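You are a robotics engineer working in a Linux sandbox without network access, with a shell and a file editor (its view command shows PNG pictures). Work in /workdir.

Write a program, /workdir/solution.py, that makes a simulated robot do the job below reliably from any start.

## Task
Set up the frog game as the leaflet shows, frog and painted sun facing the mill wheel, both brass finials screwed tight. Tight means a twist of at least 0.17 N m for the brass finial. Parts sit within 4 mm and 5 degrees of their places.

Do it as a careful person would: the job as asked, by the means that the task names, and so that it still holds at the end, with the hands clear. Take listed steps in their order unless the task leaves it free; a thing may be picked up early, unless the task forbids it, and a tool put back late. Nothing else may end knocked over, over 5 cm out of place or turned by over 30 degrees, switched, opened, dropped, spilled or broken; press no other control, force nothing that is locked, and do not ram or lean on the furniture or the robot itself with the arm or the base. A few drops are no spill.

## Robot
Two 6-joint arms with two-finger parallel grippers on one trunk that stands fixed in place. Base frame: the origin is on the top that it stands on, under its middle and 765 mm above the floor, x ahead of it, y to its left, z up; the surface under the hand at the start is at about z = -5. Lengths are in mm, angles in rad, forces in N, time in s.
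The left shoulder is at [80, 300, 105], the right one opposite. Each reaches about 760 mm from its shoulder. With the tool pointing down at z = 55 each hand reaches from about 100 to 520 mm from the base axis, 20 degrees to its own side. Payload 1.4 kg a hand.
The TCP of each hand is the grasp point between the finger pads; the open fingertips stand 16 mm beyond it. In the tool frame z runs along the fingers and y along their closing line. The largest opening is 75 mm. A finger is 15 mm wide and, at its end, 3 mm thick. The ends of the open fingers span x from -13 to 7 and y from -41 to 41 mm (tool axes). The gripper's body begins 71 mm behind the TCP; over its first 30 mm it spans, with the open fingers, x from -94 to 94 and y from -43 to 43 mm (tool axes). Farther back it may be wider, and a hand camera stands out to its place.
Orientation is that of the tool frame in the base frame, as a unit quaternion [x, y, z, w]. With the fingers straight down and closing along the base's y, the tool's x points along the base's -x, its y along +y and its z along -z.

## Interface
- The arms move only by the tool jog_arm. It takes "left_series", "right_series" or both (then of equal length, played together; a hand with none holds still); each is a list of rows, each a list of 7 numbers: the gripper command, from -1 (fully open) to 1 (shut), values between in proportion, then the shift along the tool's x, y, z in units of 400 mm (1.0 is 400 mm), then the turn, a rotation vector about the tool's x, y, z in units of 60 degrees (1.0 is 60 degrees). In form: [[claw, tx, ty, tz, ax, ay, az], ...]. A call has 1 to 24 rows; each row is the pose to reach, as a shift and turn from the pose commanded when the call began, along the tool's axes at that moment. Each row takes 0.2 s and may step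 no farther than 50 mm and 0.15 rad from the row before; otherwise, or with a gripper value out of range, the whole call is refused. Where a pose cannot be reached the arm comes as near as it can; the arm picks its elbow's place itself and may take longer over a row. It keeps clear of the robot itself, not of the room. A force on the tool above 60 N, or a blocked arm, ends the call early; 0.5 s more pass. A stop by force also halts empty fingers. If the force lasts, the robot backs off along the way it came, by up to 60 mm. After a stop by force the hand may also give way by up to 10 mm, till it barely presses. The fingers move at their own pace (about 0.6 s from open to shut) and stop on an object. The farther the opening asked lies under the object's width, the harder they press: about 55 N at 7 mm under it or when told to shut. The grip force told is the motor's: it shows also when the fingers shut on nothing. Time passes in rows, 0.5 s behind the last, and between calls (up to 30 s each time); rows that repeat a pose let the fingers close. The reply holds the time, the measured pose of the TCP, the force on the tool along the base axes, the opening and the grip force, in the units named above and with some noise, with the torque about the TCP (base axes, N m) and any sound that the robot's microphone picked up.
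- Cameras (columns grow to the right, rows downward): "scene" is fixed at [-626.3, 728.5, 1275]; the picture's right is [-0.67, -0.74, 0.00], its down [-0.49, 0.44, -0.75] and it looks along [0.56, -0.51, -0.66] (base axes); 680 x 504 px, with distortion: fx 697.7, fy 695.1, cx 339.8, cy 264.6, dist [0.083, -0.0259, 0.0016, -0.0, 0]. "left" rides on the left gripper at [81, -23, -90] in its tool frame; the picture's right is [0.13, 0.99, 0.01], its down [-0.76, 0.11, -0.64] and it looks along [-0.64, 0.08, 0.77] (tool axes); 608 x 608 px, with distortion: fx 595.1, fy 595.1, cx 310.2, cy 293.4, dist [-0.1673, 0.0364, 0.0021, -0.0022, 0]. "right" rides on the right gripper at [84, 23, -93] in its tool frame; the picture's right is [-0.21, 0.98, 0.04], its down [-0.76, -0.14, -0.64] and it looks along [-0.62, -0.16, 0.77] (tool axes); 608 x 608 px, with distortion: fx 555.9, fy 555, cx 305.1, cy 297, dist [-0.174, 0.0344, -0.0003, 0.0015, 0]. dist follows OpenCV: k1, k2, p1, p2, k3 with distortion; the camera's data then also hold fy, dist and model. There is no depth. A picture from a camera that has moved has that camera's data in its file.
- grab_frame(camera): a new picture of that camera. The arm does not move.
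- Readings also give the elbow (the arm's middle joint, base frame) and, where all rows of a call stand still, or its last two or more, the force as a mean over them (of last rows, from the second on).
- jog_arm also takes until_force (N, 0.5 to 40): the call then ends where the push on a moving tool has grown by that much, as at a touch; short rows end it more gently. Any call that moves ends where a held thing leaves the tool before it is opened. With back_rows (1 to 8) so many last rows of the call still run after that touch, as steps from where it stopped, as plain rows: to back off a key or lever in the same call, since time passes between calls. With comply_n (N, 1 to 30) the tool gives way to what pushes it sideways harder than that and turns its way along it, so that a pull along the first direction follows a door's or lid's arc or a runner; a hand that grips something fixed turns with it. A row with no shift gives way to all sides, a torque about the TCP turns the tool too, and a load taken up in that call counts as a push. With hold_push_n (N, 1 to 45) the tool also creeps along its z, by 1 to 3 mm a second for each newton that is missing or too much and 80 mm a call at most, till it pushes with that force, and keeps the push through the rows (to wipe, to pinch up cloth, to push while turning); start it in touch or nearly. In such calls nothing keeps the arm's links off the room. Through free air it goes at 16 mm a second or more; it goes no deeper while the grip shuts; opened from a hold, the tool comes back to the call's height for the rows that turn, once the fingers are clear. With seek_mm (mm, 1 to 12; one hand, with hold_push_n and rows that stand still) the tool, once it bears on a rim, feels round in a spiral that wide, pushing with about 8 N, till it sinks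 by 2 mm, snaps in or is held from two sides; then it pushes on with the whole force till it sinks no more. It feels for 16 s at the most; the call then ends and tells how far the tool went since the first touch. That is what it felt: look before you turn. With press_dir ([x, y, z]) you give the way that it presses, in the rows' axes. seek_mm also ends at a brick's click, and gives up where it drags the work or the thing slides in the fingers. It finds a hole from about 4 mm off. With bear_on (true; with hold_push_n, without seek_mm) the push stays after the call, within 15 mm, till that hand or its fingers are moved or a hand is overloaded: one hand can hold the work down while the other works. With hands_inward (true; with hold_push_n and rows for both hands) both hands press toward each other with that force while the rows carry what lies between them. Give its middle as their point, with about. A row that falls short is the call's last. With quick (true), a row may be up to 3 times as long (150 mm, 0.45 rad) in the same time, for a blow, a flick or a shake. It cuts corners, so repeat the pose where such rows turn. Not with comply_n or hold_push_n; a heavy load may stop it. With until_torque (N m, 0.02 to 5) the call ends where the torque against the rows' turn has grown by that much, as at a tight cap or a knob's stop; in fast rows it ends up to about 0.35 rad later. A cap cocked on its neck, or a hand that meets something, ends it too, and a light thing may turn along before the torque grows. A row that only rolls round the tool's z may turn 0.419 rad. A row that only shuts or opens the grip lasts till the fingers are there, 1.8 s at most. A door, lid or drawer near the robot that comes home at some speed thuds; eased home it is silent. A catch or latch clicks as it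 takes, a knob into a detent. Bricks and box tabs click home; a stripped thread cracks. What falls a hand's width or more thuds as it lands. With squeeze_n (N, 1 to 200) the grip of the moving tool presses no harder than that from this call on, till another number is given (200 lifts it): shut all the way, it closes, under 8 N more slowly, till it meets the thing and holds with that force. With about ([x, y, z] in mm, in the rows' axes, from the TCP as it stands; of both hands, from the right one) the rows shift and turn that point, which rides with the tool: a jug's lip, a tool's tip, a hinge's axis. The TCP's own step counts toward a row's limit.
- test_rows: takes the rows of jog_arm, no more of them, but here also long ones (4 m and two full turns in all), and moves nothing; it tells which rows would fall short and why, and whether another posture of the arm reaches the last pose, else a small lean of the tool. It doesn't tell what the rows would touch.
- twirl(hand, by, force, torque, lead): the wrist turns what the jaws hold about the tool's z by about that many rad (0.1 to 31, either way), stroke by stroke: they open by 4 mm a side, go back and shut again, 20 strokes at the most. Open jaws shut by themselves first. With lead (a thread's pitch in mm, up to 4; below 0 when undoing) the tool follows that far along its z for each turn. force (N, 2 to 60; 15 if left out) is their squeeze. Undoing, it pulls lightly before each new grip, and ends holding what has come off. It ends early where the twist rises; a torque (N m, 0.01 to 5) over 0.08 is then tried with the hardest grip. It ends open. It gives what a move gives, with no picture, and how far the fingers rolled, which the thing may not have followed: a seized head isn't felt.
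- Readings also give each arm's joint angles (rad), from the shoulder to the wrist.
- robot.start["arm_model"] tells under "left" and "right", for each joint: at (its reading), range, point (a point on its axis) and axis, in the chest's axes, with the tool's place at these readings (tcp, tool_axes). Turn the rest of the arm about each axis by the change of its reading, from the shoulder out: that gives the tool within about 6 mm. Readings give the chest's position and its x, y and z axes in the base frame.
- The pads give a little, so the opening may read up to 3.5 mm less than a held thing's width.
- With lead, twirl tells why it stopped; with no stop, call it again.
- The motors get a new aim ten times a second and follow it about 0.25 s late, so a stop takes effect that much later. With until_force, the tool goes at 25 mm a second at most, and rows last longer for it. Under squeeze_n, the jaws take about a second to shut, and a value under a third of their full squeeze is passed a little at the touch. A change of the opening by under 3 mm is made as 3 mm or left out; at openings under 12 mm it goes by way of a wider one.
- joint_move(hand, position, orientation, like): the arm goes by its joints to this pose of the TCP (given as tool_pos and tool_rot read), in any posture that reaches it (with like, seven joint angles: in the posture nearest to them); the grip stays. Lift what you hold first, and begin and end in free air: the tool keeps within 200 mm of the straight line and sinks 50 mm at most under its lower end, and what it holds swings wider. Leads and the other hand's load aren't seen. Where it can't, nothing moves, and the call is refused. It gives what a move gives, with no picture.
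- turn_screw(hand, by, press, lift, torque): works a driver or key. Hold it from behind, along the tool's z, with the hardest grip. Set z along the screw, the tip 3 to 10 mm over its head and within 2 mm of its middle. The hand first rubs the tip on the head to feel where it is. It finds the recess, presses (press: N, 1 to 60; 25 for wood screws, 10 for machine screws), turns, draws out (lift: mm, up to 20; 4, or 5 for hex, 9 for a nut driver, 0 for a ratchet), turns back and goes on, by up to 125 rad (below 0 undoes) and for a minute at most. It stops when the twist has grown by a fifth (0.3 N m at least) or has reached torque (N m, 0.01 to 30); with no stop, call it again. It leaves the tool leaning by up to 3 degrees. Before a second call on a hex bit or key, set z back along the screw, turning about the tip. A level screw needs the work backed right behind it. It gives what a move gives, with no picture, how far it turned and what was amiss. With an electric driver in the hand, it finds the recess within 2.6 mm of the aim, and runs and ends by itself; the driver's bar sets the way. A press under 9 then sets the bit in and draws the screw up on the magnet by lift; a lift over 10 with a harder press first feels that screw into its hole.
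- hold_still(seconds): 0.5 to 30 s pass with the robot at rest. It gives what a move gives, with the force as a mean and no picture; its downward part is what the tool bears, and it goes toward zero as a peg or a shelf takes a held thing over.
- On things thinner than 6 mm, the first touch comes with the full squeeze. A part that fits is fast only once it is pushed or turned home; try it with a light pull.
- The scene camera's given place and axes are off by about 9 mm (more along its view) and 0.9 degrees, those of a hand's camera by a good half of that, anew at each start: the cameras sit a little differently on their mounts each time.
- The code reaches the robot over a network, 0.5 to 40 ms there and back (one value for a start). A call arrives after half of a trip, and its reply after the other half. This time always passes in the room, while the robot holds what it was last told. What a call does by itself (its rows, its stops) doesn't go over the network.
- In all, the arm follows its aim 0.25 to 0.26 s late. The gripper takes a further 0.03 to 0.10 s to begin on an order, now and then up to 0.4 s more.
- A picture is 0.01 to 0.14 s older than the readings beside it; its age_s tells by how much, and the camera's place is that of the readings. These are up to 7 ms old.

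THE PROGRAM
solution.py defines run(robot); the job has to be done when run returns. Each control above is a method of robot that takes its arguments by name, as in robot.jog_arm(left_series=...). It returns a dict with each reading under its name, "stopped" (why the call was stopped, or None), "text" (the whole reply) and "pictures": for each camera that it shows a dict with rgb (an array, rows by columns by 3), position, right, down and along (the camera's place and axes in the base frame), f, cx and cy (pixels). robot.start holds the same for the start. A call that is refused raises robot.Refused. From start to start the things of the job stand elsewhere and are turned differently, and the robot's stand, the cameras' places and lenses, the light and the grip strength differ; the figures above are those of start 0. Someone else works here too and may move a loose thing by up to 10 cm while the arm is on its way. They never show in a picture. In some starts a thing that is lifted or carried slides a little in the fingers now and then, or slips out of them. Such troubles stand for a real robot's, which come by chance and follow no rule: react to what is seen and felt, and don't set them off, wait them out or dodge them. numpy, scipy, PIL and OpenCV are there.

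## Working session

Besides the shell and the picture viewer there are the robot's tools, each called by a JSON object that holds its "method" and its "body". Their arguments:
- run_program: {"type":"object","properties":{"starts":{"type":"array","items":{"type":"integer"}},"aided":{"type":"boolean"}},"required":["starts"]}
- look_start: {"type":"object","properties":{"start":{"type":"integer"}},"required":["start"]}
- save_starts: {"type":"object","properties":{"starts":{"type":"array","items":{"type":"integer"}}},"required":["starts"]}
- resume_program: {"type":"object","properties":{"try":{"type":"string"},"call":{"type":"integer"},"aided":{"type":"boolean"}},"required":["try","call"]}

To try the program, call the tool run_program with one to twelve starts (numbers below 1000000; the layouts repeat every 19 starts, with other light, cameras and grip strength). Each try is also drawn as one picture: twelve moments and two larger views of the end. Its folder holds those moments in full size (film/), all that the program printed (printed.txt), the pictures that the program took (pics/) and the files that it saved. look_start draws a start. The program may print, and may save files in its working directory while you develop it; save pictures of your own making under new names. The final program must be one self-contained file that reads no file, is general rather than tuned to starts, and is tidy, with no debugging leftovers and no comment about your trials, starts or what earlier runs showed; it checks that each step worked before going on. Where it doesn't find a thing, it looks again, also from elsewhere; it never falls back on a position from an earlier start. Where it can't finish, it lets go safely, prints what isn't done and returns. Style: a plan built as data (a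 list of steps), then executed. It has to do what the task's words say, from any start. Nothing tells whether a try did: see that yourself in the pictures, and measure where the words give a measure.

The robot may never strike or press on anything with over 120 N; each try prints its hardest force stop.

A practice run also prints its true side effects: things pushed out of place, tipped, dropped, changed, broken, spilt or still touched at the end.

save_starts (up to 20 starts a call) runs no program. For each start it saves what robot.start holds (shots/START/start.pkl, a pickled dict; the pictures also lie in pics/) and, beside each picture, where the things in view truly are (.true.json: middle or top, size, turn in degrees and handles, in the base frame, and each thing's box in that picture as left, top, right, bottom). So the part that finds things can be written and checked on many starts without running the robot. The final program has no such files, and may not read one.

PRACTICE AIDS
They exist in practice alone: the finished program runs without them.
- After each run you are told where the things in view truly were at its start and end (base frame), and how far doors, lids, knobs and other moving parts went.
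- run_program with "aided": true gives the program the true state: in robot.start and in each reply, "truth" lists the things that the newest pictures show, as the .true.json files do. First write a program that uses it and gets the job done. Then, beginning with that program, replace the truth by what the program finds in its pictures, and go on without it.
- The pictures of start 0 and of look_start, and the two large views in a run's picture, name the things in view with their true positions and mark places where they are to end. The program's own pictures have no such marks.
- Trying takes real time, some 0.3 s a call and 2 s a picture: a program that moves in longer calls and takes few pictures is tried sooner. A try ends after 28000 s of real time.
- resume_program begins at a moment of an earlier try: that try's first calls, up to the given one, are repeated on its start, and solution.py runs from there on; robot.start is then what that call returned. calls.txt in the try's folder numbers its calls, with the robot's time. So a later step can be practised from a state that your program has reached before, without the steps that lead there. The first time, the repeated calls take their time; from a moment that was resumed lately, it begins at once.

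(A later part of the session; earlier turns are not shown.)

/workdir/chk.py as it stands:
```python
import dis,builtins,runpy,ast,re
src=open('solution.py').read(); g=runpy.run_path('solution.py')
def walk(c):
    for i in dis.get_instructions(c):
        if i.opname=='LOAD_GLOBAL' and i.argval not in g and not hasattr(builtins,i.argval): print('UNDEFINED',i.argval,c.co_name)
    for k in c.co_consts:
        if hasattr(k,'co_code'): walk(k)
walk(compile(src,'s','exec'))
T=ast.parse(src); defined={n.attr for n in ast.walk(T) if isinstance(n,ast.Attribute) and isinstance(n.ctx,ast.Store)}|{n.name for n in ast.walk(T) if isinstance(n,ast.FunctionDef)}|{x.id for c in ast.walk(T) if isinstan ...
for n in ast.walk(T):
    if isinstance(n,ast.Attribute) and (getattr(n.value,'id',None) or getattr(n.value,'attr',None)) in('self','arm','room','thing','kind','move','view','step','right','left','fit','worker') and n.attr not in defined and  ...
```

View /workdir/v/a.png

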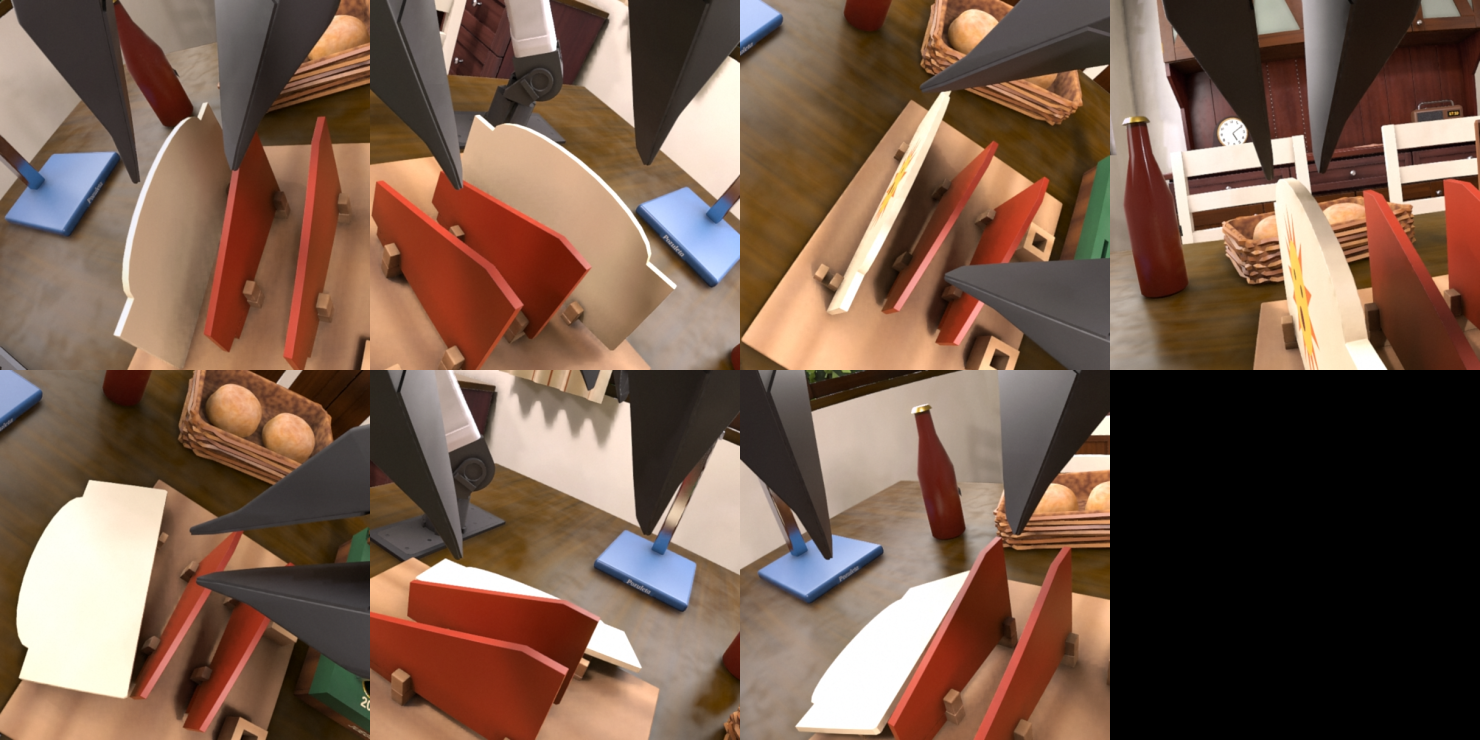

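```bash
cd /workdir; ls; wc -l src/*; cat b.sh; cat ed.py
```

```text
__pycache__
b.sh
ba.pkl
ba.py
bad.sh
cabfit.py
cam.py
chk.py
crops.py
dev.py
ed.py
ex1.py
ex10.py
ex11.py
ex12.py
ex13.py
ex14.py
ex2.py
ex3.py
ex4.py
ex5.py
ex6.py
ex7.py
ex8.py
ex9.py
exhead.py
fitall.py
frogpose.pkl
kcal.py
kcal2.py
kcal3.py
kin.py
lg.sh
lib.py
mfit.py
mon.sh
mon.txt
mont.py
mv.py
par.sh
pics
runs
shots
sim.py
solution.py
src
src_ctx5
start0
sv
t1.py
t10.py
t11.py
t12.py
t13.py
t14.py
t15.py
t16.py
t17.py
t18.py
t19.py
t2.py
t20.py
t21.py
t22.py
t23.py
t24.py
t25.py
t26.py
t27.py
t28.py
t29.py
t3.py
t30.py
t31.py
t32.py
t33.py
t34.py
t35.py
t36.py
t37.py
t38.py
t39.py
t4.py
t40.py
t5.py
t6.py
t7.py
t8.py
t9.py
tab.py
tr.py
tru.py
v
vw.py
   115 src/a_base.py
   260 src/b_cam.py
   207 src/b_solid.py
   198 src/c_parts.py
   279 src/d_arm.py
   324 src/e_room.py
   224 src/f_find.py
   274 src/g_scout.py
   367 src/h_fit.py
    98 src/i_job.py
  2346 total
cd /workdir; cat src/[a-x]_*.py dev.py $1 > solution.py; python3 chk.py
def sub(name, old, new, count=1):
    p='/workdir/src/'+[f for f in __import__('os').listdir('/workdir/src') if f.startswith(name)][0]; s=open(p).read()
    assert s.count(old)>=1 and (count!=1 or s.count(old)==1), (name, s.count(old), old[:60])
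    open(p,'w').write(s.replace(old,new))
def redef(name, start, new, end=None):
    """replace from the line starting with `start` up to the next def/class/comment-rule at the same or lesser indent"""
    import re,os
    p='/workdir/src/'+[f for f in os.listdir('/workdir/src') if f.startswith(name)][0]; s=open(p).read()
    assert s.count('\n'+start)==1,(name,start,s.count('\n'+start))
    i=s.index('\n'+start)+1; ind=len(start)-len(start.lstrip())
    m=re.compile(r'\n\n+ {0,%d}\S'%ind).search(s,i)
    j=m.start() if m else len(s.rstrip('\n'))
    open(p,'w').write(s[:i]+new.strip('\n')+s[j:])
```

```bash
cd /workdir; cat src/h_fit.py
```

```text
# ---------------------------------------------------------------- handling the parts

KNOB, KNOB_WIDTH = 21.0, 25
FENCE_CORNER, FENCE_TAB = 132.3 * X, -12.0 * Z


def in_place(thing, goal):
    """Whether a thing fills the shape that it would have at a goal, to 2 mm and 2 degrees."""
    solid, off = thing.kind.solid, inv(goal) @ thing.pose
    return (np.linalg.norm(apply(off, solid.middle) - solid.middle) < 2.2
            and solid.distance(apply(off, solid.corners)).max() < 1.5 + 2 * DEG * solid.radius)


def leaning(angle, height):
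    """The panel over its seat, with its top leaning toward the sun's side."""
    return shift(0, 0, height) @ turn(X, -angle)


def rearing(angle, height, back=2.0):
    """A fence over its seat, with its tall end raised."""
    return shift(-back, 0, height) @ about(FENCE_CORNER, turn(Y, -angle))


class Fitter(Scout):
    """Takes parts with the right hand and fits them while the left hand watches.

    Seats, and the poses that a held part is steered through, are in the cabinet's frame.
    """

    # ------------------------------------------------------------ taking and leaving

    def take(self, thing, move):
        arm, kind = self.right, thing.kind
        grip = move.grip @ move.pick.skew
        arm.set_width(move.width + move.pick.spare)
        self.travel_to(arm, thing.pose @ grip @ shift(0, 0, -APPROACH))
        arm.settle(thing.pose @ grip @ shift(0, 0, -APPROACH), PAD * Z, 1.0, 2)
        view = self.picture(arm)
        fit = fit_solid([view], kind.solid, thing.pose, spread_about(grip, spread(1.0, 0.6)),
                        self.room.screens(thing.middle, [thing]), (12, 8, 5, 3, 2, 2), 0.1)
        trace(' take', kind.name, move.width, fit.score, fit.shown, (inv(thing.pose @ grip) @ fit.pose @ grip)[:3, 3])
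        keep_fit([view], kind.name, fit)
        if fit.score < 0.3 and fit.shown > 30:
            raise Trouble(f"the {kind.name} has moved")
        thing.pose = fit.pose
        arm.glide([thing.pose @ grip], 9.0, 2)
        off = apply(inv(thing.pose @ grip) @ arm.tool, PAD * Z) - PAD * Z
        if np.linalg.norm(off) < 5:
            arm.grip(0, squeeze_n=200)
        trace('  shut', arm.width, off)
        if not -4 < arm.width - move.width < 2.5:
            self.let_go(move.width + move.pick.spare)
            raise Trouble(f"the fingers missed the {kind.name}")
        arm.load, arm.held = thing, shift(-off[0], 0, -off[2]) @ inv(move.grip)
        self.lift()

    def lift(self):
        """Raises the held part straight up, rocking it and pulling harder where it sticks."""
        arm, kind = self.right, self.right.load.kind
        start, part = arm.tool, arm.tool @ arm.held
        for pull, rock in ((0, 0), (1.5, 0), (1.5, 8), (1.5, -8), (4, 0), (4, 8), (8, 0)):
            if rock:
                heel = apply(part, kind.bounds[0, int(rock > 0), 0] * X)
                arm.glide([shift(0, 0, 6) @ about(heel, turn(part[:3, 1], rock * DEG)) @ start], 4.0, 2, pull * Z)
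            arm.glide([shift(0, 0, kind.rise) @ start], 8.0, 2, pull * Z)
            trace('  lift', pull, rock, arm.tool[:3, 3] - start[:3, 3])
            if arm.tool[2, 3] - start[2, 3] > kind.rise - 7:
                arm.burden = pull
                arm.weigh()
                trace('  weight', arm.burden, arm.width)
                return
        raise Trouble(f"the {kind.name} is stuck")

    def let_go(self, width):
        """Opens the fingers and draws them back."""
        arm = self.right
        arm.load = None
        arm.relax()
        arm.grip(width, squeeze_n=200)
        back = arm.tool @ shift(0, 0, -APPROACH)
        axis = unit(np.cross(back[:3, 3] - arm.base, Z))
        arm.glide([about(back[:3, 3], turn(axis, arm.least_turn(back, back[:3, 3], axis))) @ back])

    def set_down(self, pose):
        arm = self.right
        tool = pose @ inv(arm.held)
        self.travel_to(arm, shift(0, 0, arm.load.kind.rise) @ tool)
        arm.settle(shift(0, 0, arm.load.kind.rise) @ tool, PAD * Z, 1.5, 2)
        arm.glide([shift(0, 0, -3) @ tool], 4.0, 2, -arm.burden * Z)
        trace('  set down', arm.tool[:3, 3] - tool[:3, 3])
        self.let_go(arm.width + 12)

    # ------------------------------------------------------------ steering a held part

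    def holding(self, pose):
        """The pose of the tool that holds the part at a pose."""
        return self.cabinet.pose @ pose @ inv(self.right.held)

    def miss(self, pose, point):
        """How far a point of the held part is from where a pose puts it."""
        return apply(inv(self.cabinet.pose) @ self.right.tool @ self.right.held, point) - apply(pose, point)

    def locate_load(self, views, spans, mark=None):
        """Corrects the pose of the held part to where the views show it against the cabinet.

        It is sought in ever wider spans till it fits well.  Gives the fit's weight.
        """
        arm, thing = self.right, self.right.load
        wobbles = [0.1 if self.anchor(view, mark) else 1.5 if view.arm is arm else 6.0 for view in views]
        best = Fit(thing.pose, 0.0, 0.0)
        for span in spans:
            swings = np.arange(-int(span / 1.5), int(span / 1.5) + 1) * 3 / thing.kind.solid.radius
            poses = [arm.tool @ about(PAD * Z, turn(Y, swing)) @ arm.held for swing in swings]
            doubt = spread_about(inv(arm.held) @ shift(PAD * Z), min(span, 6) * spread(0.5, (0.15, 0.5, 0.15)))
            fit = find_solid(views, thing.kind.solid, poses, span, doubt, self.room.screens(thing.middle, [thing]), wobbles)
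            trace('   locate', span, wobbles, fit.score, int(fit.shown), fit.pose[:3, 3] - thing.pose[:3, 3], rotvec(inv(arm.tool) @ fit.pose @ inv(arm.held)) / DEG, np.abs(fit.slips).max(initial=0))
            keep_fit(views, thing.kind.name, fit)
            if fit.weight > best.weight + 0.08:
                best = fit
            if best.weight > 0.6:
                break
        if best.weight > 0.35:
            thing.pose, arm.held = best.pose, inv(arm.tool) @ best.pose
        return best.weight

    def approach(self, pose, tip, mark=None):
        """Brings the held part to a pose and finds it there from three sides; the left hand stays to watch.

        If the part is not where it should be against the cabinet, the cabinet has been moved or the part has slid.
        """
        arm, point = self.right, apply(pose, tip) * [0.9, 0.9, 0.6]
        for sure in (False, True):
            self.travel_to(arm, self.holding(pose))
            held, views = arm.held, [self.watch(self.left, point, 260)]
            far, angle = gap(views[0].pose @ inv(views[0].on_cabinet), self.cabinet.pose)
            if sure or (far < 20 and angle < 4 * DEG):
                best_place = self.left.joints
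                views += [self.watch(self.left, point, 260, views), self.picture(arm)]
                weight = self.locate_load(views, (3, 8, 15) if sure else (3, 8), mark)
                if weight > 0.35 and (sure or (weight > 0.5 and gap(held, arm.held)[0] < 7)):
                    return self.travel(self.left, best_place)
            arm.held = held
            self.follow_cabinet()
        raise Trouble(f"the {arm.load.kind.name} is not to be seen in the fingers")

    def hover(self, pose, tip, mark=None):
        """Holds the part still at a pose, with its tip true to half a millimetre."""
        arm = self.right
        arm.glide([self.holding(pose)], 5.0)
        for _ in range(5):
            arm.settle(self.holding(pose), apply(arm.held, tip), 0.7, 3)
            self.locate_load([self.picture(a) for a in self.arms], (1, 8), mark)
            trace('  hover', self.miss(pose, tip), rotvec(arm.tool @ inv(self.holding(pose))) / DEG)
            if np.linalg.norm(self.miss(pose, tip) * [1, 1, 0.2]) < 0.6:
                break

    def dip(self, mouth, tip, depth):
        """Lowers the hovering part till its tip would be `depth` below the mouth of its seat."""
        arm = self.right
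        for height in (3, 1, -2, -depth):
            aim = self.holding(shift(0, 0, height) @ mouth)
            arm.glide([aim], 2.0)
            arm.trim(aim, apply(arm.held, tip), np.full(3, 0.5 * (height > 0)))
        trace('  dip', self.miss(mouth, tip))

    def enter(self, mouth, tip, mark=None, sunk=3.0):
        """Gets the tip of the held part into its seat; at the pose `mouth` the tip is level with the seat's rim."""
        for attempt in range(6):
            if attempt % 2 == 0:
                self.approach(shift(0, 0, 10) @ mouth, tip, mark)
            self.hover(shift(0, 0, 6) @ mouth, tip, mark)
            self.dip(mouth, tip, 6)
            for size in (0.6, 1.0, 0):
                if self.miss(mouth, tip)[2] < -sunk:
                    return
                self.right.shake(self.holding(shift(0, 0, -6) @ mouth), size)
                trace('  shaken', self.miss(mouth, tip))
            self.right.glide([self.holding(shift(0, 0, 10) @ mouth)], 5.0)
        raise Trouble(f"the {self.right.load.kind.name} finds no way into its seat")

    def lower(self, seat):
        """Takes the entered part down till it stops, wiggling and pushing it where it binds."""
        arm, stuck = self.right, 0
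        height = self.miss(seat, np.zeros(3))[2]
        while stuck < (4 if height > 1 else 1):
            aim = self.holding(shift(0, 0, max(height - 7, -4)) @ seat)
            if stuck or height < 4:
                arm.shake(aim, 1.0, -(1 + 2 * stuck) * Z)
            else:
                arm.glide([aim], 4.0)
            now = self.miss(seat, np.zeros(3))[2]
            height, stuck = now, stuck + 1 if now > height - 2 else 0
        trace('  lowered', stuck, self.miss(seat, np.zeros(3)), rotvec(arm.tool @ inv(self.holding(seat))) / DEG)
        self.let_go(arm.width + 12)

    # ------------------------------------------------------------ the ways in which parts go in

    def plug(self, seat):
        """Sets a part's peg, pins or axle straight down into its seat."""
        depth = self.right.load.kind.depth
        self.enter(shift(0, 0, depth) @ seat, -depth * seat[2, :3])
        self.lower(seat)

    def post_at(self, seat):
        return min(self.room.of("post"), key=lambda post: gap(post.pose, self.cabinet.pose @ seat)[0])

    def slide_fence(self, seat):
        """Sets the tall end's corner into the post's groove, levels the fence on the way down, and plugs its tab."""
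        arm = self.right
        corner = apply(self.cabinet.pose @ seat @ rearing(0, 110), FENCE_CORNER)
        angle = max(6 * DEG, arm.least_turn(self.holding(seat @ rearing(0, 110)), corner, -self.cabinet.pose[:3, 1]))
        self.enter(seat @ rearing(angle, POST_HEIGHT), FENCE_CORNER, self.post_at(seat))
        for share, height in ((1, 80), (0.7, 60), (0.3, 40), (0, 22)):
            arm.glide([self.holding(seat @ rearing(share * angle, height, -2))], 5.0)
            trace('  slide', angle / DEG, self.miss(seat @ rearing(share * angle, height, 0), FENCE_CORNER))
        self.enter(seat @ shift(-FENCE_TAB), FENCE_TAB)
        self.lower(seat)

    def slide_panel(self, seat):
        """Rests the leaning panel in the mouths of both grooves, since the hand can't hold it upright so high.

        The loosened fingers then stand it up, and let it down in a light grip.
        """
        arm, ends = self.right, mirrored(115 * X + 3 * Y, X)
        over = self.cabinet.pose @ seat @ leaning(0, 112)
        lean = max(16 * DEG, arm.least_turn(over @ inv(arm.held), over[:3, 3], -over[:3, 0]))
        for aside in (0, 1, -1, 2, -2):
            self.approach(seat @ leaning(lean, 112), np.zeros(3))
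            self.hover(seat @ shift(aside * X) @ leaning(lean, 108), np.zeros(3))
            self.dip(seat @ shift(aside * X) @ leaning(lean, 102), np.zeros(3), 10)
            arm.shake(self.holding(seat @ leaning(lean, 92)))
            trace('  ends', lean / DEG, *self.miss(seat, ends))
            if self.miss(seat, ends)[:, 2].max() < POST_HEIGHT - 2.5:
                break
            arm.glide([self.holding(seat @ leaning(lean, 112))], 5.0)
        else:
            raise Trouble("the panel finds no way into the grooves")
        mark(self, 'mouths')
        rising = [(angle, np.interp(angle, (12, 40), (93, 96))) for angle in np.linspace(lean / DEG, 12, 8)]
        sinking = [(8, 90), (2, 84), (-4, 78), (-4, 70), (-2, 50), (-2, -3)]
        tools = [self.holding(seat @ leaning(angle * DEG, height)) for angle, height in rising + sinking]
        twisted = max(arm.least_turn(tool, apply(tool, PAD * Z), -over[:3, 0]) for tool in tools)
        tools = [about(apply(tool, PAD * Z), turn(over[:3, 0], -twisted * min(1, k / 7))) @ tool
                 for k, tool in enumerate(tools)]
        arm.load, arm.burden = None, 0.0
        arm.glide(tools[:1])
        arm.grip(12 + 17 * np.sin(twisted))
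        arm.glide(tools[:8], 5.0, 2)
        arm.grip(0, squeeze_n=4)
        trace('  erect', twisted / DEG, arm.width, arm.tool[:3, 3] - tools[7][:3, 3])
        if arm.width > 3:
            arm.glide(tools[8:], 7.0)
        trace('  slid', arm.width, arm.tool[:3, 3] - tools[-1][:3, 3])
        self.let_go(36)

    def strokes(self, knob):
        """Poses of the tool against a finial's knob at a point, clockwise over the widest angle in reach."""
        arm, best = self.right, []
        yaws = np.arctan2(*(knob - arm.base)[1::-1]) + np.arange(72, -73, -4) * DEG
        for pitch in np.arange(44, 70, 4) * DEG:
            tools = np.array([tool_rot(yaw, pitch) @ shift(0, 0, -PAD) for yaw in yaws])
            joints, room = arm.solve(shift(knob) @ tools)
            free = room > 0.06
            free[free] = self.room.clearance(arm, joints[free], KNOB_WIDTH + 10, self.room.of("finial")) > 3
            runs = [[k for k, _ in run] for clear, run in itertools.groupby(enumerate(free), lambda f: f[1]) if clear]
            best = max([best] + [tools[run][max(0, len(run) - 31) // 2:][:31] for run in runs], key=len)
        if len(best) < 6:
            raise Trouble("the hand has no room to turn the finial")
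        return best

    def lag(self):
        """How far the right hand is held back from turning clockwise."""
        return -rotvec(self.right.commanded @ inv(self.right.read))[2]

    def set_on_stud(self, seat):
        self.enter(seat @ shift(0, 0, STUD), np.zeros(3), self.post_at(seat), 1.0)
        self.let_go(KNOB_WIDTH + 12)

    def screw_down(self, finial):
        """Turns a finial down its stud, stroke by stroke, till it withstands a firm twist."""
        arm, knob = self.right, apply(finial.pose, KNOB * Z)
        tools = self.strokes(knob)
        middle, lowest = len(tools) // 2, self.cabinet.pose[2, 3] + POST_HEIGHT + KNOB
        arm.set_width(KNOB_WIDTH + 12)
        self.travel_to(arm, shift(knob) @ tools[middle] @ shift(0, 0, -APPROACH))
        arm.glide([shift(knob) @ tools[middle]], 9.0)
        back = tools[middle::-1]
        try:
            for _ in range(10 * 90 // len(tools)):
                arm.glide(shift(knob) @ back, 44.0, 1)
                arm.grip(0, squeeze_n=18)
                pulls = [self.side_pull(knob)]
                arm.glide(shift(knob - 3 * Z) @ tools, 32.0, 1)
                pulls.append(self.side_pull(knob))
                trace('  stroke', len(tools), arm.width, self.lag() / DEG, apply(arm.tool, PAD * Z) - knob, *pulls)
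                knob = np.maximum(knob + 0.3 * sum(pulls) - len(tools) / 90 * Z, (-np.inf, -np.inf, lowest))
                if self.lag() > 1.2 * DEG and self.tighten(shift(knob) @ tools):
                    return
                arm.grip(KNOB_WIDTH + 10)
                back = tools[np.argmin([gap(arm.tool, tool)[1] for tool in tools])::-1]
            raise Trouble("the finial does not go tight")
        finally:
            finial.pose = shift(knob - KNOB * Z)
            self.let_go(KNOB_WIDTH + 12)

    def side_pull(self, knob):
        """How far the gripped finial has drawn the hand along its closing line from where the knob was thought to be."""
        arm = self.right
        off = apply(arm.tool, PAD * Z) - knob
        if abs(arm.width - KNOB_WIDTH) > 4 or np.linalg.norm(off[:2]) > 6:
            raise Trouble("the fingers are off the finial")
        return (off @ arm.tool[:3, 1]) * arm.tool[:3, 1]

    def tighten(self, tools):
        """Twists the finial in the hardest grip.  Gives whether it held the hand back by well over the twist asked for."""
        arm, middle = self.right, len(tools) // 2
        arm.grip(KNOB_WIDTH + 10)
        arm.glide(tools[:middle - 3:-1], 44.0)
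        arm.shake(tools[middle - 2])
        arm.grip(0, squeeze_n=200)
        for angle in range(3, 28, 2):
            arm.glide([about(apply(tools[0], PAD * Z), turn(Z, -angle * DEG)) @ tools[middle - 2]], 5.0, 1)
            trace('  tighten', angle, self.lag() / DEG, arm.torque)
            if self.lag() > 2.2 * DEG:
                return True
        return False


# ---------------------------------------------------------------- the plan

@dataclass
class Way:
    """How a part goes in: the Fitter's method, the poses against its seat of which the hand must reach one
    with a firm grip, and those against that one which it must reach as well."""
    method: object
    goals: tuple = (np.eye(4),)
    above: tuple = ()


@dataclass
class Step:
    words: str
    part: str
    seat: np.ndarray
    way: Way


PLUG, SCREW = Way(Fitter.plug), Way(Fitter.set_on_stud)
BETWEEN_POSTS = Way(Fitter.slide_panel, [leaning(a * DEG, 92) for a in range(18, 52, 3)], [20])
DOWN_THE_POST = Way(Fitter.slide_fence, above=[24, rearing(24 * DEG, 110)])
PLAN = [
    Step("the frog, facing the mill wheel", "frog", shift(0, 0, 0), PLUG),
    Step("the right mill fork", "fork", shift(-85, -27, 0), PLUG),
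    Step("the left mill fork", "fork", shift(-85, 27, 0), PLUG),
    Step("the mill wheel", "wheel", shift(-85, 0, 25), PLUG),
    Step("the right bridge", "bridge", shift(-85, -80, 0) @ turn(Z, 90 * DEG), PLUG),
    Step("the left bridge", "bridge", shift(-85, 80, 0) @ turn(Z, 90 * DEG), PLUG),
    Step("the right post", "post", shift(110, -125, 0), PLUG),
    Step("the left post", "post", shift(110, 125, 0), PLUG),
    Step("the panel, its sun facing the mill wheel", "panel", shift(110, 0, 0) @ turn(Z, 90 * DEG), BETWEEN_POSTS),
    Step("the right fence", "fence", shift(-30, -125, 0), DOWN_THE_POST),
    Step("the left fence", "fence", shift(-30, 125, 0), DOWN_THE_POST),
    Step("the right finial, screwed tight", "finial", shift(110, -125, POST_HEIGHT), SCREW),
    Step("the left finial, screwed tight", "finial", shift(110, 125, POST_HEIGHT), SCREW),
]
```

```bash
cd /workdir; cat src/g_scout.py src/i_job.py
```

```text
# ---------------------------------------------------------------- moving and looking

STAND_BY = {"left": shift(150, 470, 260) @ tool_rot(1.1, 0.7), "right": shift(200, -290, 260) @ tool_rot(0.1, 0.7)}


class Scout:
    """Moves the arms about the room, and finds out with their cameras where things are."""

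    def __init__(self, robot):
        self.robot = robot
        self.right, self.left = self.arms = Arm(robot, "right"), Arm(robot, "left")
        self.room = Room(self.arms)
        self.cabinet = None

    # ------------------------------------------------------------ moving

    def travel(self, arm, joints):
        """Takes an arm to a row of joints.  Where it is stopped, it goes back and tries another way."""
        arm.droop, dead_ends = np.zeros(6), []
        for margin in (18.0, 7.0, 12.0, 5.0):
            path = self.room.route(arm, joints, margin, dead_ends)
            if path is not None:
                arm.follow(path, 30.0 if arm.load else 45.0, 3)
                if not arm.cut_short:
                    return
                dead_ends.append(arm.joints)
                way = np.vstack([np.linspace(a, b, 30) for a, b in zip(path, path[1:])])
                way = way[effort(way, arm.joints).argmin()::-1]
                trace('DEAD END', arm.name, arm.joints, joints)
                arm.follow(way[np.maximum.accumulate(effort(way, way[0])) < 0.5], 30.0)
        raise Trouble(f"the {arm.name} arm finds no way")

    def travel_to(self, arm, tool):
        joints, room = arm.solve(tool)
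        if room < -0.01:
            raise Trouble(f"a place is out of the {arm.name} arm's reach")
        self.travel(arm, joints)

    def visit(self, arm, options, costs):
        """Goes to the cheapest of several rows of joints that the arm finds a way to."""
        for k in np.argsort(costs)[:6]:
            try:
                self.travel(arm, options[k])
                return k
            except Trouble:
                continue
        raise Trouble(f"the {arm.name} arm finds no place to look from")

    def stand_by(self, arm):
        if gap(arm.tool, STAND_BY[arm.name])[0] > 20:
            self.travel_to(arm, STAND_BY[arm.name])

    def draw_in(self, arm):
        """Brings the hand in toward its own shoulder, level, since something may hang over it; then raises it."""
        out = (arm.tool[:3, 3] - arm.base) * [1, 1, 0]
        arm.glide([shift(190 * unit(out) - out + 8 * Z) @ arm.tool], 25.0)
        self.stand_by(arm)

    # ------------------------------------------------------------ pictures

    def picture(self, arm):
        view = arm.picture()
        view.screens += [(solid, other.tool, 3.0) for other in self.arms if other is not arm
                         for solid in (gripper_solid(round(other.width)), other.camera_solid)]
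        keep_view(view)
        return view

    def look(self, arm, point, distance, before=(), skip=(), steep=0.5):
        """Takes a picture of a point, from a side unlike those of the views `before`."""
        options, costs = [], []
        for farther in (1, 1.35, 1.8):
            joints, sides, hidden = self.room.vantages(arm, point, distance * farther, skip, steep)
            cost = 0.3 * effort(joints, arm.joints) + 5 * hidden + 1.2 * farther
            for view in before:
                cost += 3 * np.exp(-(np.linalg.norm(sides - unit(view.pose[:3, 3] - point), axis=1) / 0.7) ** 2)
            options.append(joints)
            costs.append(cost)
        self.visit(arm, np.vstack(options), np.concatenate(costs))
        return self.picture(arm)

    def survey(self, spots, distance, times=3.0):
        """Takes pictures till each of the spots has shown from several sides."""
        arm, room = self.right, self.room
        spots = room.random.permutation(spots) + 15 * Z
        arm.grip(OPEN_WIDTH)
        options = np.vstack([room.vantages(arm, spot, distance, steep=0.6)[0][::3] for spot in spots[:45]])
        eyes, lens = arm.forward(options) @ arm.mount, self.picture(arm)
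        sides = eyes[:, None, :3, 3] - spots
        uv = lens.pixels(-sides @ eyes[:, :3, :3])
        shown = lens.inside(uv, 40) & (sample(lens.open_map(), uv) > 0.95)
        shown &= (np.linalg.norm(sides, axis=2) < 1.4 * distance) & (unit(sides)[..., 2] > 0.5)
        sides, fresh, wanted, views = unit(sides), np.ones(shown.shape), np.full(len(spots), times), []
        while len(views) < 20:
            gains = (shown * fresh) @ wanted.clip(0) ** 1.5
            if gains.max() < min(8, len(spots) / 40):
                break
            k = self.visit(arm, options, 0.12 * effort(options, arm.joints) - np.log(gains + 1e-3))
            views.append(self.picture(arm))
            wanted -= shown[k] * fresh[k]
            fresh = np.where(shown[k], np.minimum(fresh, np.linalg.norm(sides - sides[k], axis=2) / 0.5), fresh)
        trace('survey', len(views), len(options), np.histogram(wanted, [-99, 0.5, 1.5, 2.5, 4])[0])
        return views

    # ------------------------------------------------------------ the cabinet

    def register(self, view, rough=False):
        """Finds the cabinet in a view.  Gives whether it was found."""
        cabinet, eye = self.cabinet.pose, view.pose[:3, 3]
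        seen = inv(view.pose) @ cabinet

        def bare(placed):
            points, shown = apply(placed, CABINET_EDGES[0]), np.ones(len(CABINET_EDGES[0]), bool)
            things = [(t.kind.solid, t.pose if t.seat is None else placed @ t.seat, 0) for t in self.room.things[1:]]
            for solid, pose, _ in view.screens + things:
                shown[shown] = ~solid.hides(apply(inv(pose), points[shown]), apply(inv(pose), eye), 1.5)
            return shown

        if rough:
            fits = [fit_cabinet(view, s, (10, 6, 4, 3, 2, 2), (30.0, 0.1), bare(view.pose @ s))
                    for s in guess_cabinet(view, seen) + [seen]]
        else:
            fits = [fit_cabinet(view, seen, reaches, (2.5, 0.5 * DEG), bare(cabinet))
                    for reaches in ((14, 9, 5, 3, 2, 2), (5, 3, 2))]
        seen, agree, shown = max(fits, key=lambda f: f[1])
        trace('    register', view.arm.name, rough, int(agree), shown, (inv(cabinet) @ view.pose @ seen)[:3, 3])
        if agree > (120 if rough else 50) and agree > (0.35 if rough else 0.5) * shown:
            view.on_cabinet = inv(seen)
        return view.on_cabinet is not None

    def find_cabinet(self):
        """Looks over the table, first where the scene camera shows green, till the cabinet's top shows."""
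        arm, level = self.right, CABINET_HEIGHT - 5
        hint = green_patch(View(self.robot.start["pictures"]["scene"]), level)
        ahead = [np.array([arm.base[0] + 360, arm.base[1] + aside, level]) for aside in (0, 150, -150, 300)]
        views = []
        for point in ahead if hint is None else [hint, hint] + ahead:
            views.append(self.look(arm, point, 380, views[-1:]))
            middle = green_patch(views[-1], level)
            self.cabinet = Thing(KINDS["cabinet"], shift(point if middle is None else middle))
            if self.register(views[-1], rough=True):
                seen = views[-1].pose @ inv(views[-1].on_cabinet)
                self.cabinet.pose = shift(*seen[:2, 3], level) @ turn(Z, heading(seen))
                self.room.things = [self.cabinet]
                return views[-1]
        raise Trouble("the cabinet is not to be seen")

    def views_of_cabinet(self, arm, count):
        """Pictures of the cabinet from postures as unlike each other as can be."""
        middle, views = self.cabinet.pose[:3, 3], []
        options = np.vstack([self.room.vantages(arm, middle + [dx, dy, 0], far, [self.cabinet], 0.42)[0]
                             for dx, dy, far in ((0, 0, 230), (-30, 0, 330), (0, 40 * arm.side, 420))])
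        for _ in range(count):
            apart = cdist(options, [v.joints for v in views]).min(1) if views else 0
            self.visit(arm, options, 0.35 * effort(options, arm.joints) - apart)
            views.append(self.picture(arm))
            self.register(views[-1], rough=True)
        sight_fingers(arm, views)
        self.stand_by(arm)
        return views

    def calibrate(self):
        """Finds the cabinet, and learns the arms' errors from many views of it."""
        room = self.room
        for arm in self.arms:
            self.draw_in(arm)
        for _ in range(3):
            room.keep_out(np.eye(4), UNSEEN_TABLE)
            views = [self.find_cabinet()]
            room.keep_out(shift(self.cabinet.pose[:3, 3]), UNSEEN_ROUND_CABINET)
            views += self.views_of_cabinet(self.left, 9) + self.views_of_cabinet(self.right, 14)
            calibrate(self.arms, views, self.cabinet)
            views = [view for view in views if self.register(view, rough=True)]
            misses = calibrate(self.arms, views, self.cabinet)
            room.table = self.cabinet.pose[2, 3] - CABINET_HEIGHT
            trace('calibrated', len(views), np.median(misses), misses.max())
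            if max(misses[0], misses[-1], 2 * np.median(misses)) < 3 and len(views) > 14:
                return
        raise Trouble("the views of the cabinet don't agree")

    def watch(self, arm, point, distance, before=(), steep=0.3):
        """Sets a hand to look at a point in the cabinet's frame, such that the cabinet is found in its view."""
        tried = list(before)
        for farther in (1, 1, 1.3, 1.5):
            view = self.look(arm, apply(self.cabinet.pose, point), distance * farther, tried, [self.cabinet], steep)
            if self.register(view) or self.register(view, rough=True):
                return view
            tried.append(view)
            point = 0.6 * point
        raise Trouble("the cabinet is not to be seen")

    def follow_cabinet(self):
        """Looks where the cabinet stands now, with all that is fitted to it."""
        self.stand_by(self.left)
        view = self.watch(self.right, -30 * X, 330, steep=0.7)
        seen = view.pose @ inv(view.on_cabinet)
        trace('CABINET', gap(seen, self.cabinet.pose))
        if np.greater(gap(seen, self.cabinet.pose), (2, 0.6 * DEG)).any():
            self.cabinet.pose = shift(*seen[:2, 3], self.cabinet.pose[2, 3]) @ turn(Z, heading(seen))
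            for thing in self.room.things:
                if thing.seat is not None:
                    thing.pose = self.cabinet.pose @ thing.seat

    def anchor(self, view, mark=None):
        """Places a view's camera by the cabinet, or else by a thing on it.  Gives whether either showed."""
        if view.on_cabinet is not None or self.register(view):
            moved = self.cabinet.pose @ view.on_cabinet @ inv(view.pose)
        elif mark:
            fit = fit_solid([view], mark.kind.solid, mark.pose, lying_doubt(mark.kind, mark.pose, 2.5, 0.2),
                            self.room.screens(mark.middle, [mark]), (16, 11, 7, 4, 3, 2, 2), 0.05)
            trace('    mark', view.arm.name, fit.score, fit.shown, fit.pose[:3, 3] - mark.pose[:3, 3])
            if fit.weight < 0.45:
                return False
            moved = mark.pose @ inv(fit.pose)
        else:
            return False
        view.pose = moved @ view.pose
        view.screens[0] = (view.screens[0][0], moved @ view.screens[0][1], 1.0)
        return True

    # ------------------------------------------------------------ the parts

    def take_stock(self):
        """Finds the things on the table, looking again if one is missing."""
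        room, views = self.room, []
        for distance in (380, 330):
            views += self.survey(room.spots(), distance, 2.0)
            if Finder(room, views).find_fixtures():
                break
        unseen = [box for box, name in zip(UNSEEN_ROUND_CABINET[1:], ("rack", "leaflet")) if not room.of(name)]
        room.keep_out(self.cabinet.pose, UNSEEN_ROUND_CABINET[:1] + unseen)
        spots = room.spots(*[arg for board in room.of("board") for arg in (board.middle, 310)])
        for distance, least in ((310, 0.56), (260, 0.5)):
            views += self.survey(spots, distance)
            if Finder(room, views).find_parts(spots, least):
                break
        room.keep_out(self.cabinet.pose, BEHIND_CABINET + unseen)

    def seek(self, name, near):
        """Looks for a part in ever wider circles round a point."""
        self.stand_by(self.left)
        views = []
        for radius, distance, least in ((150, 280, 0.55), (330, 320, 0.52), (np.inf, 300, 0.46)):
            spots = self.room.spots(near, radius)
            if len(spots):
                views += self.survey(spots, distance)
                thing = Finder(self.room, views).find_part(name, spots, least)
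                if thing:
                    return thing
        raise Trouble(f"a {name} is not to be found")

    def examine(self, thing):
        """Finds a part's exact pose in close views from several sides."""
        kind, views, on_cabinet = thing.kind, [], self.room.level(thing.middle) > self.room.table + 30
        self.stand_by(self.left)
        if on_cabinet:
            place = inv(self.cabinet.pose) @ thing.pose
            self.follow_cabinet()
            thing.pose = self.cabinet.pose @ place
        for _ in range(3):
            views.append(self.look(self.right, thing.middle, 150 + 1.2 * kind.solid.radius, views, [thing]))
            self.right.set_width(OPEN_WIDTH)
        wobbles = [0.2 if on_cabinet and self.anchor(view) else 0.7 for view in views]
        screens, doubt = self.room.screens(thing.middle, [thing]), lying_doubt(kind, thing.pose, 3, 4)
        poses = [about(thing.middle, turn(Z, k * 4 / kind.solid.radius)) @ thing.pose for k in range(-2, 3)]
        fits = [find_solid(views, kind.solid, poses, 8, doubt, screens, wobbles),
                fit_solid(views, kind.solid, thing.pose, doubt, screens, (12, 8, 5, 3, 2, 2), wobbles)]
        fit = judged(max(fits, key=lambda f: f.weight), kind, views, screens)
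        trace(' examine', kind.name, fit.weight, fit.shown, gap(fit.pose, thing.pose), np.abs(fit.slips).max())
        keep_fit(views, kind.name, fit)
        if fit.weight < 0.4 + kind.solid.radius / 900:
            raise Lost(thing, "is not where it was")
        thing.pose = fit.pose


# ---------------------------------------------------------------- carrying it out

ATTEMPTS = 8


class Worker(Fitter):
    """Carries out steps, checks them and tries again where they fail."""

    home = None

    def loose(self, name):
        """A part of a kind that is not yet in its place."""
        things = [thing for thing in self.room.of(name) if thing.seat is None]
        if not things:
            return self.seek(name, self.right.base)
        return min(things, key=lambda t: np.linalg.norm(t.middle - self.right.base) - 10 * self.room.level(t.middle))

    def sits(self, thing, seat):
        """Whether the cameras, as they stand, show a part in a seat."""
        goal, views = self.cabinet.pose @ seat, [self.picture(arm) for arm in self.arms]
        thing.pose = goal
        views = [view for view in views if self.anchor(view)]
        fit = find_solid(views, thing.kind.solid, goal, 4, spread(1.0, 1.0), self.room.screens(thing.middle, [thing]))
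        thing.pose = fit.pose
        trace(' sits', ''.join(v.arm.name[0] for v in views), fit.weight, (inv(goal) @ fit.pose)[:3, 3], rotvec(inv(goal) @ fit.pose) / DEG)
        keep_fit(views, thing.kind.name, fit)
        return fit.weight > 0.45 and in_place(thing, goal)

    def attempt(self, step, thing, shunned):
        """Takes a part one move nearer to its seat.  Gives whether it is seen to sit there."""
        arm, kind = self.right, thing.kind
        self.examine(thing)
        if step.way is SCREW and gap(thing.pose, self.cabinet.pose @ step.seat)[0] < 1.5 * STUD:
            self.screw_down(thing)
            self.examine(thing)
            return in_place(thing, self.cabinet.pose @ step.seat)
        if in_place(thing, self.cabinet.pose @ step.seat):
            return True
        seats = [step.seat @ twin for twin in kind.twins]
        goals = np.array([self.cabinet.pose @ seat @ goal for goal in step.way.goals for seat in seats])
        move = self.room.next_move(arm, thing, goals, step.way.above or [kind.rise], shunned)
        trace(' move', move.goal, move.cost, move.pick.cost)
        shunned.append(thing.pose @ move.grip)
        self.home = thing.pose
        self.take(thing, move)
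        shunned.pop()
        if move.goal is None:
            self.set_down(move.pose)
            return False
        mark(self, 'held')
        step.way.method(self, seats[move.goal % len(seats)])
        return step.way is not SCREW and self.sits(thing, step.seat)

    def free_hand(self):
        """Puts what the hand still holds back where it was taken from."""
        if self.right.load:
            self.stand_by(self.left)
            self.set_down(self.home)

    def carry_out(self, step):
        thing, last_seen, shunned, why = None, None, [], "it does not go in"
        for _ in range(ATTEMPTS):
            try:
                self.free_hand()
                thing = thing or (self.loose(step.part) if last_seen is None else self.seek(step.part, last_seen))
                if self.attempt(step, thing, shunned):
                    thing.seat, thing.pose = step.seat, self.cabinet.pose @ step.seat
                    return
            except Lost as lost:
                trace('LOST', lost)
                if self.right.load:
                    self.let_go(OPEN_WIDTH / 2)
                self.room.things.remove(lost.thing)
                thing, last_seen, why = None, lost.thing.middle, lost
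            except Trouble as trouble:
                trace('TROUBLE', trouble)
                why = trouble
        raise Trouble(why)

    def park(self):
        for action in (self.free_hand, lambda: self.stand_by(self.left), lambda: self.stand_by(self.right)):
            with contextlib.suppress(Trouble):
                action()


def run(robot):
    worker, to_do = Worker(robot), list(PLAN)
    try:
        worker.calibrate()
        worker.take_stock()
        while to_do:
            worker.carry_out(to_do[0])
            to_do.pop(0)
    except (Trouble, robot.Refused) as trouble:
        print(f"Stopped, as {trouble}.  Not done:", "; ".join(step.words for step in to_do))
    worker.park()
```

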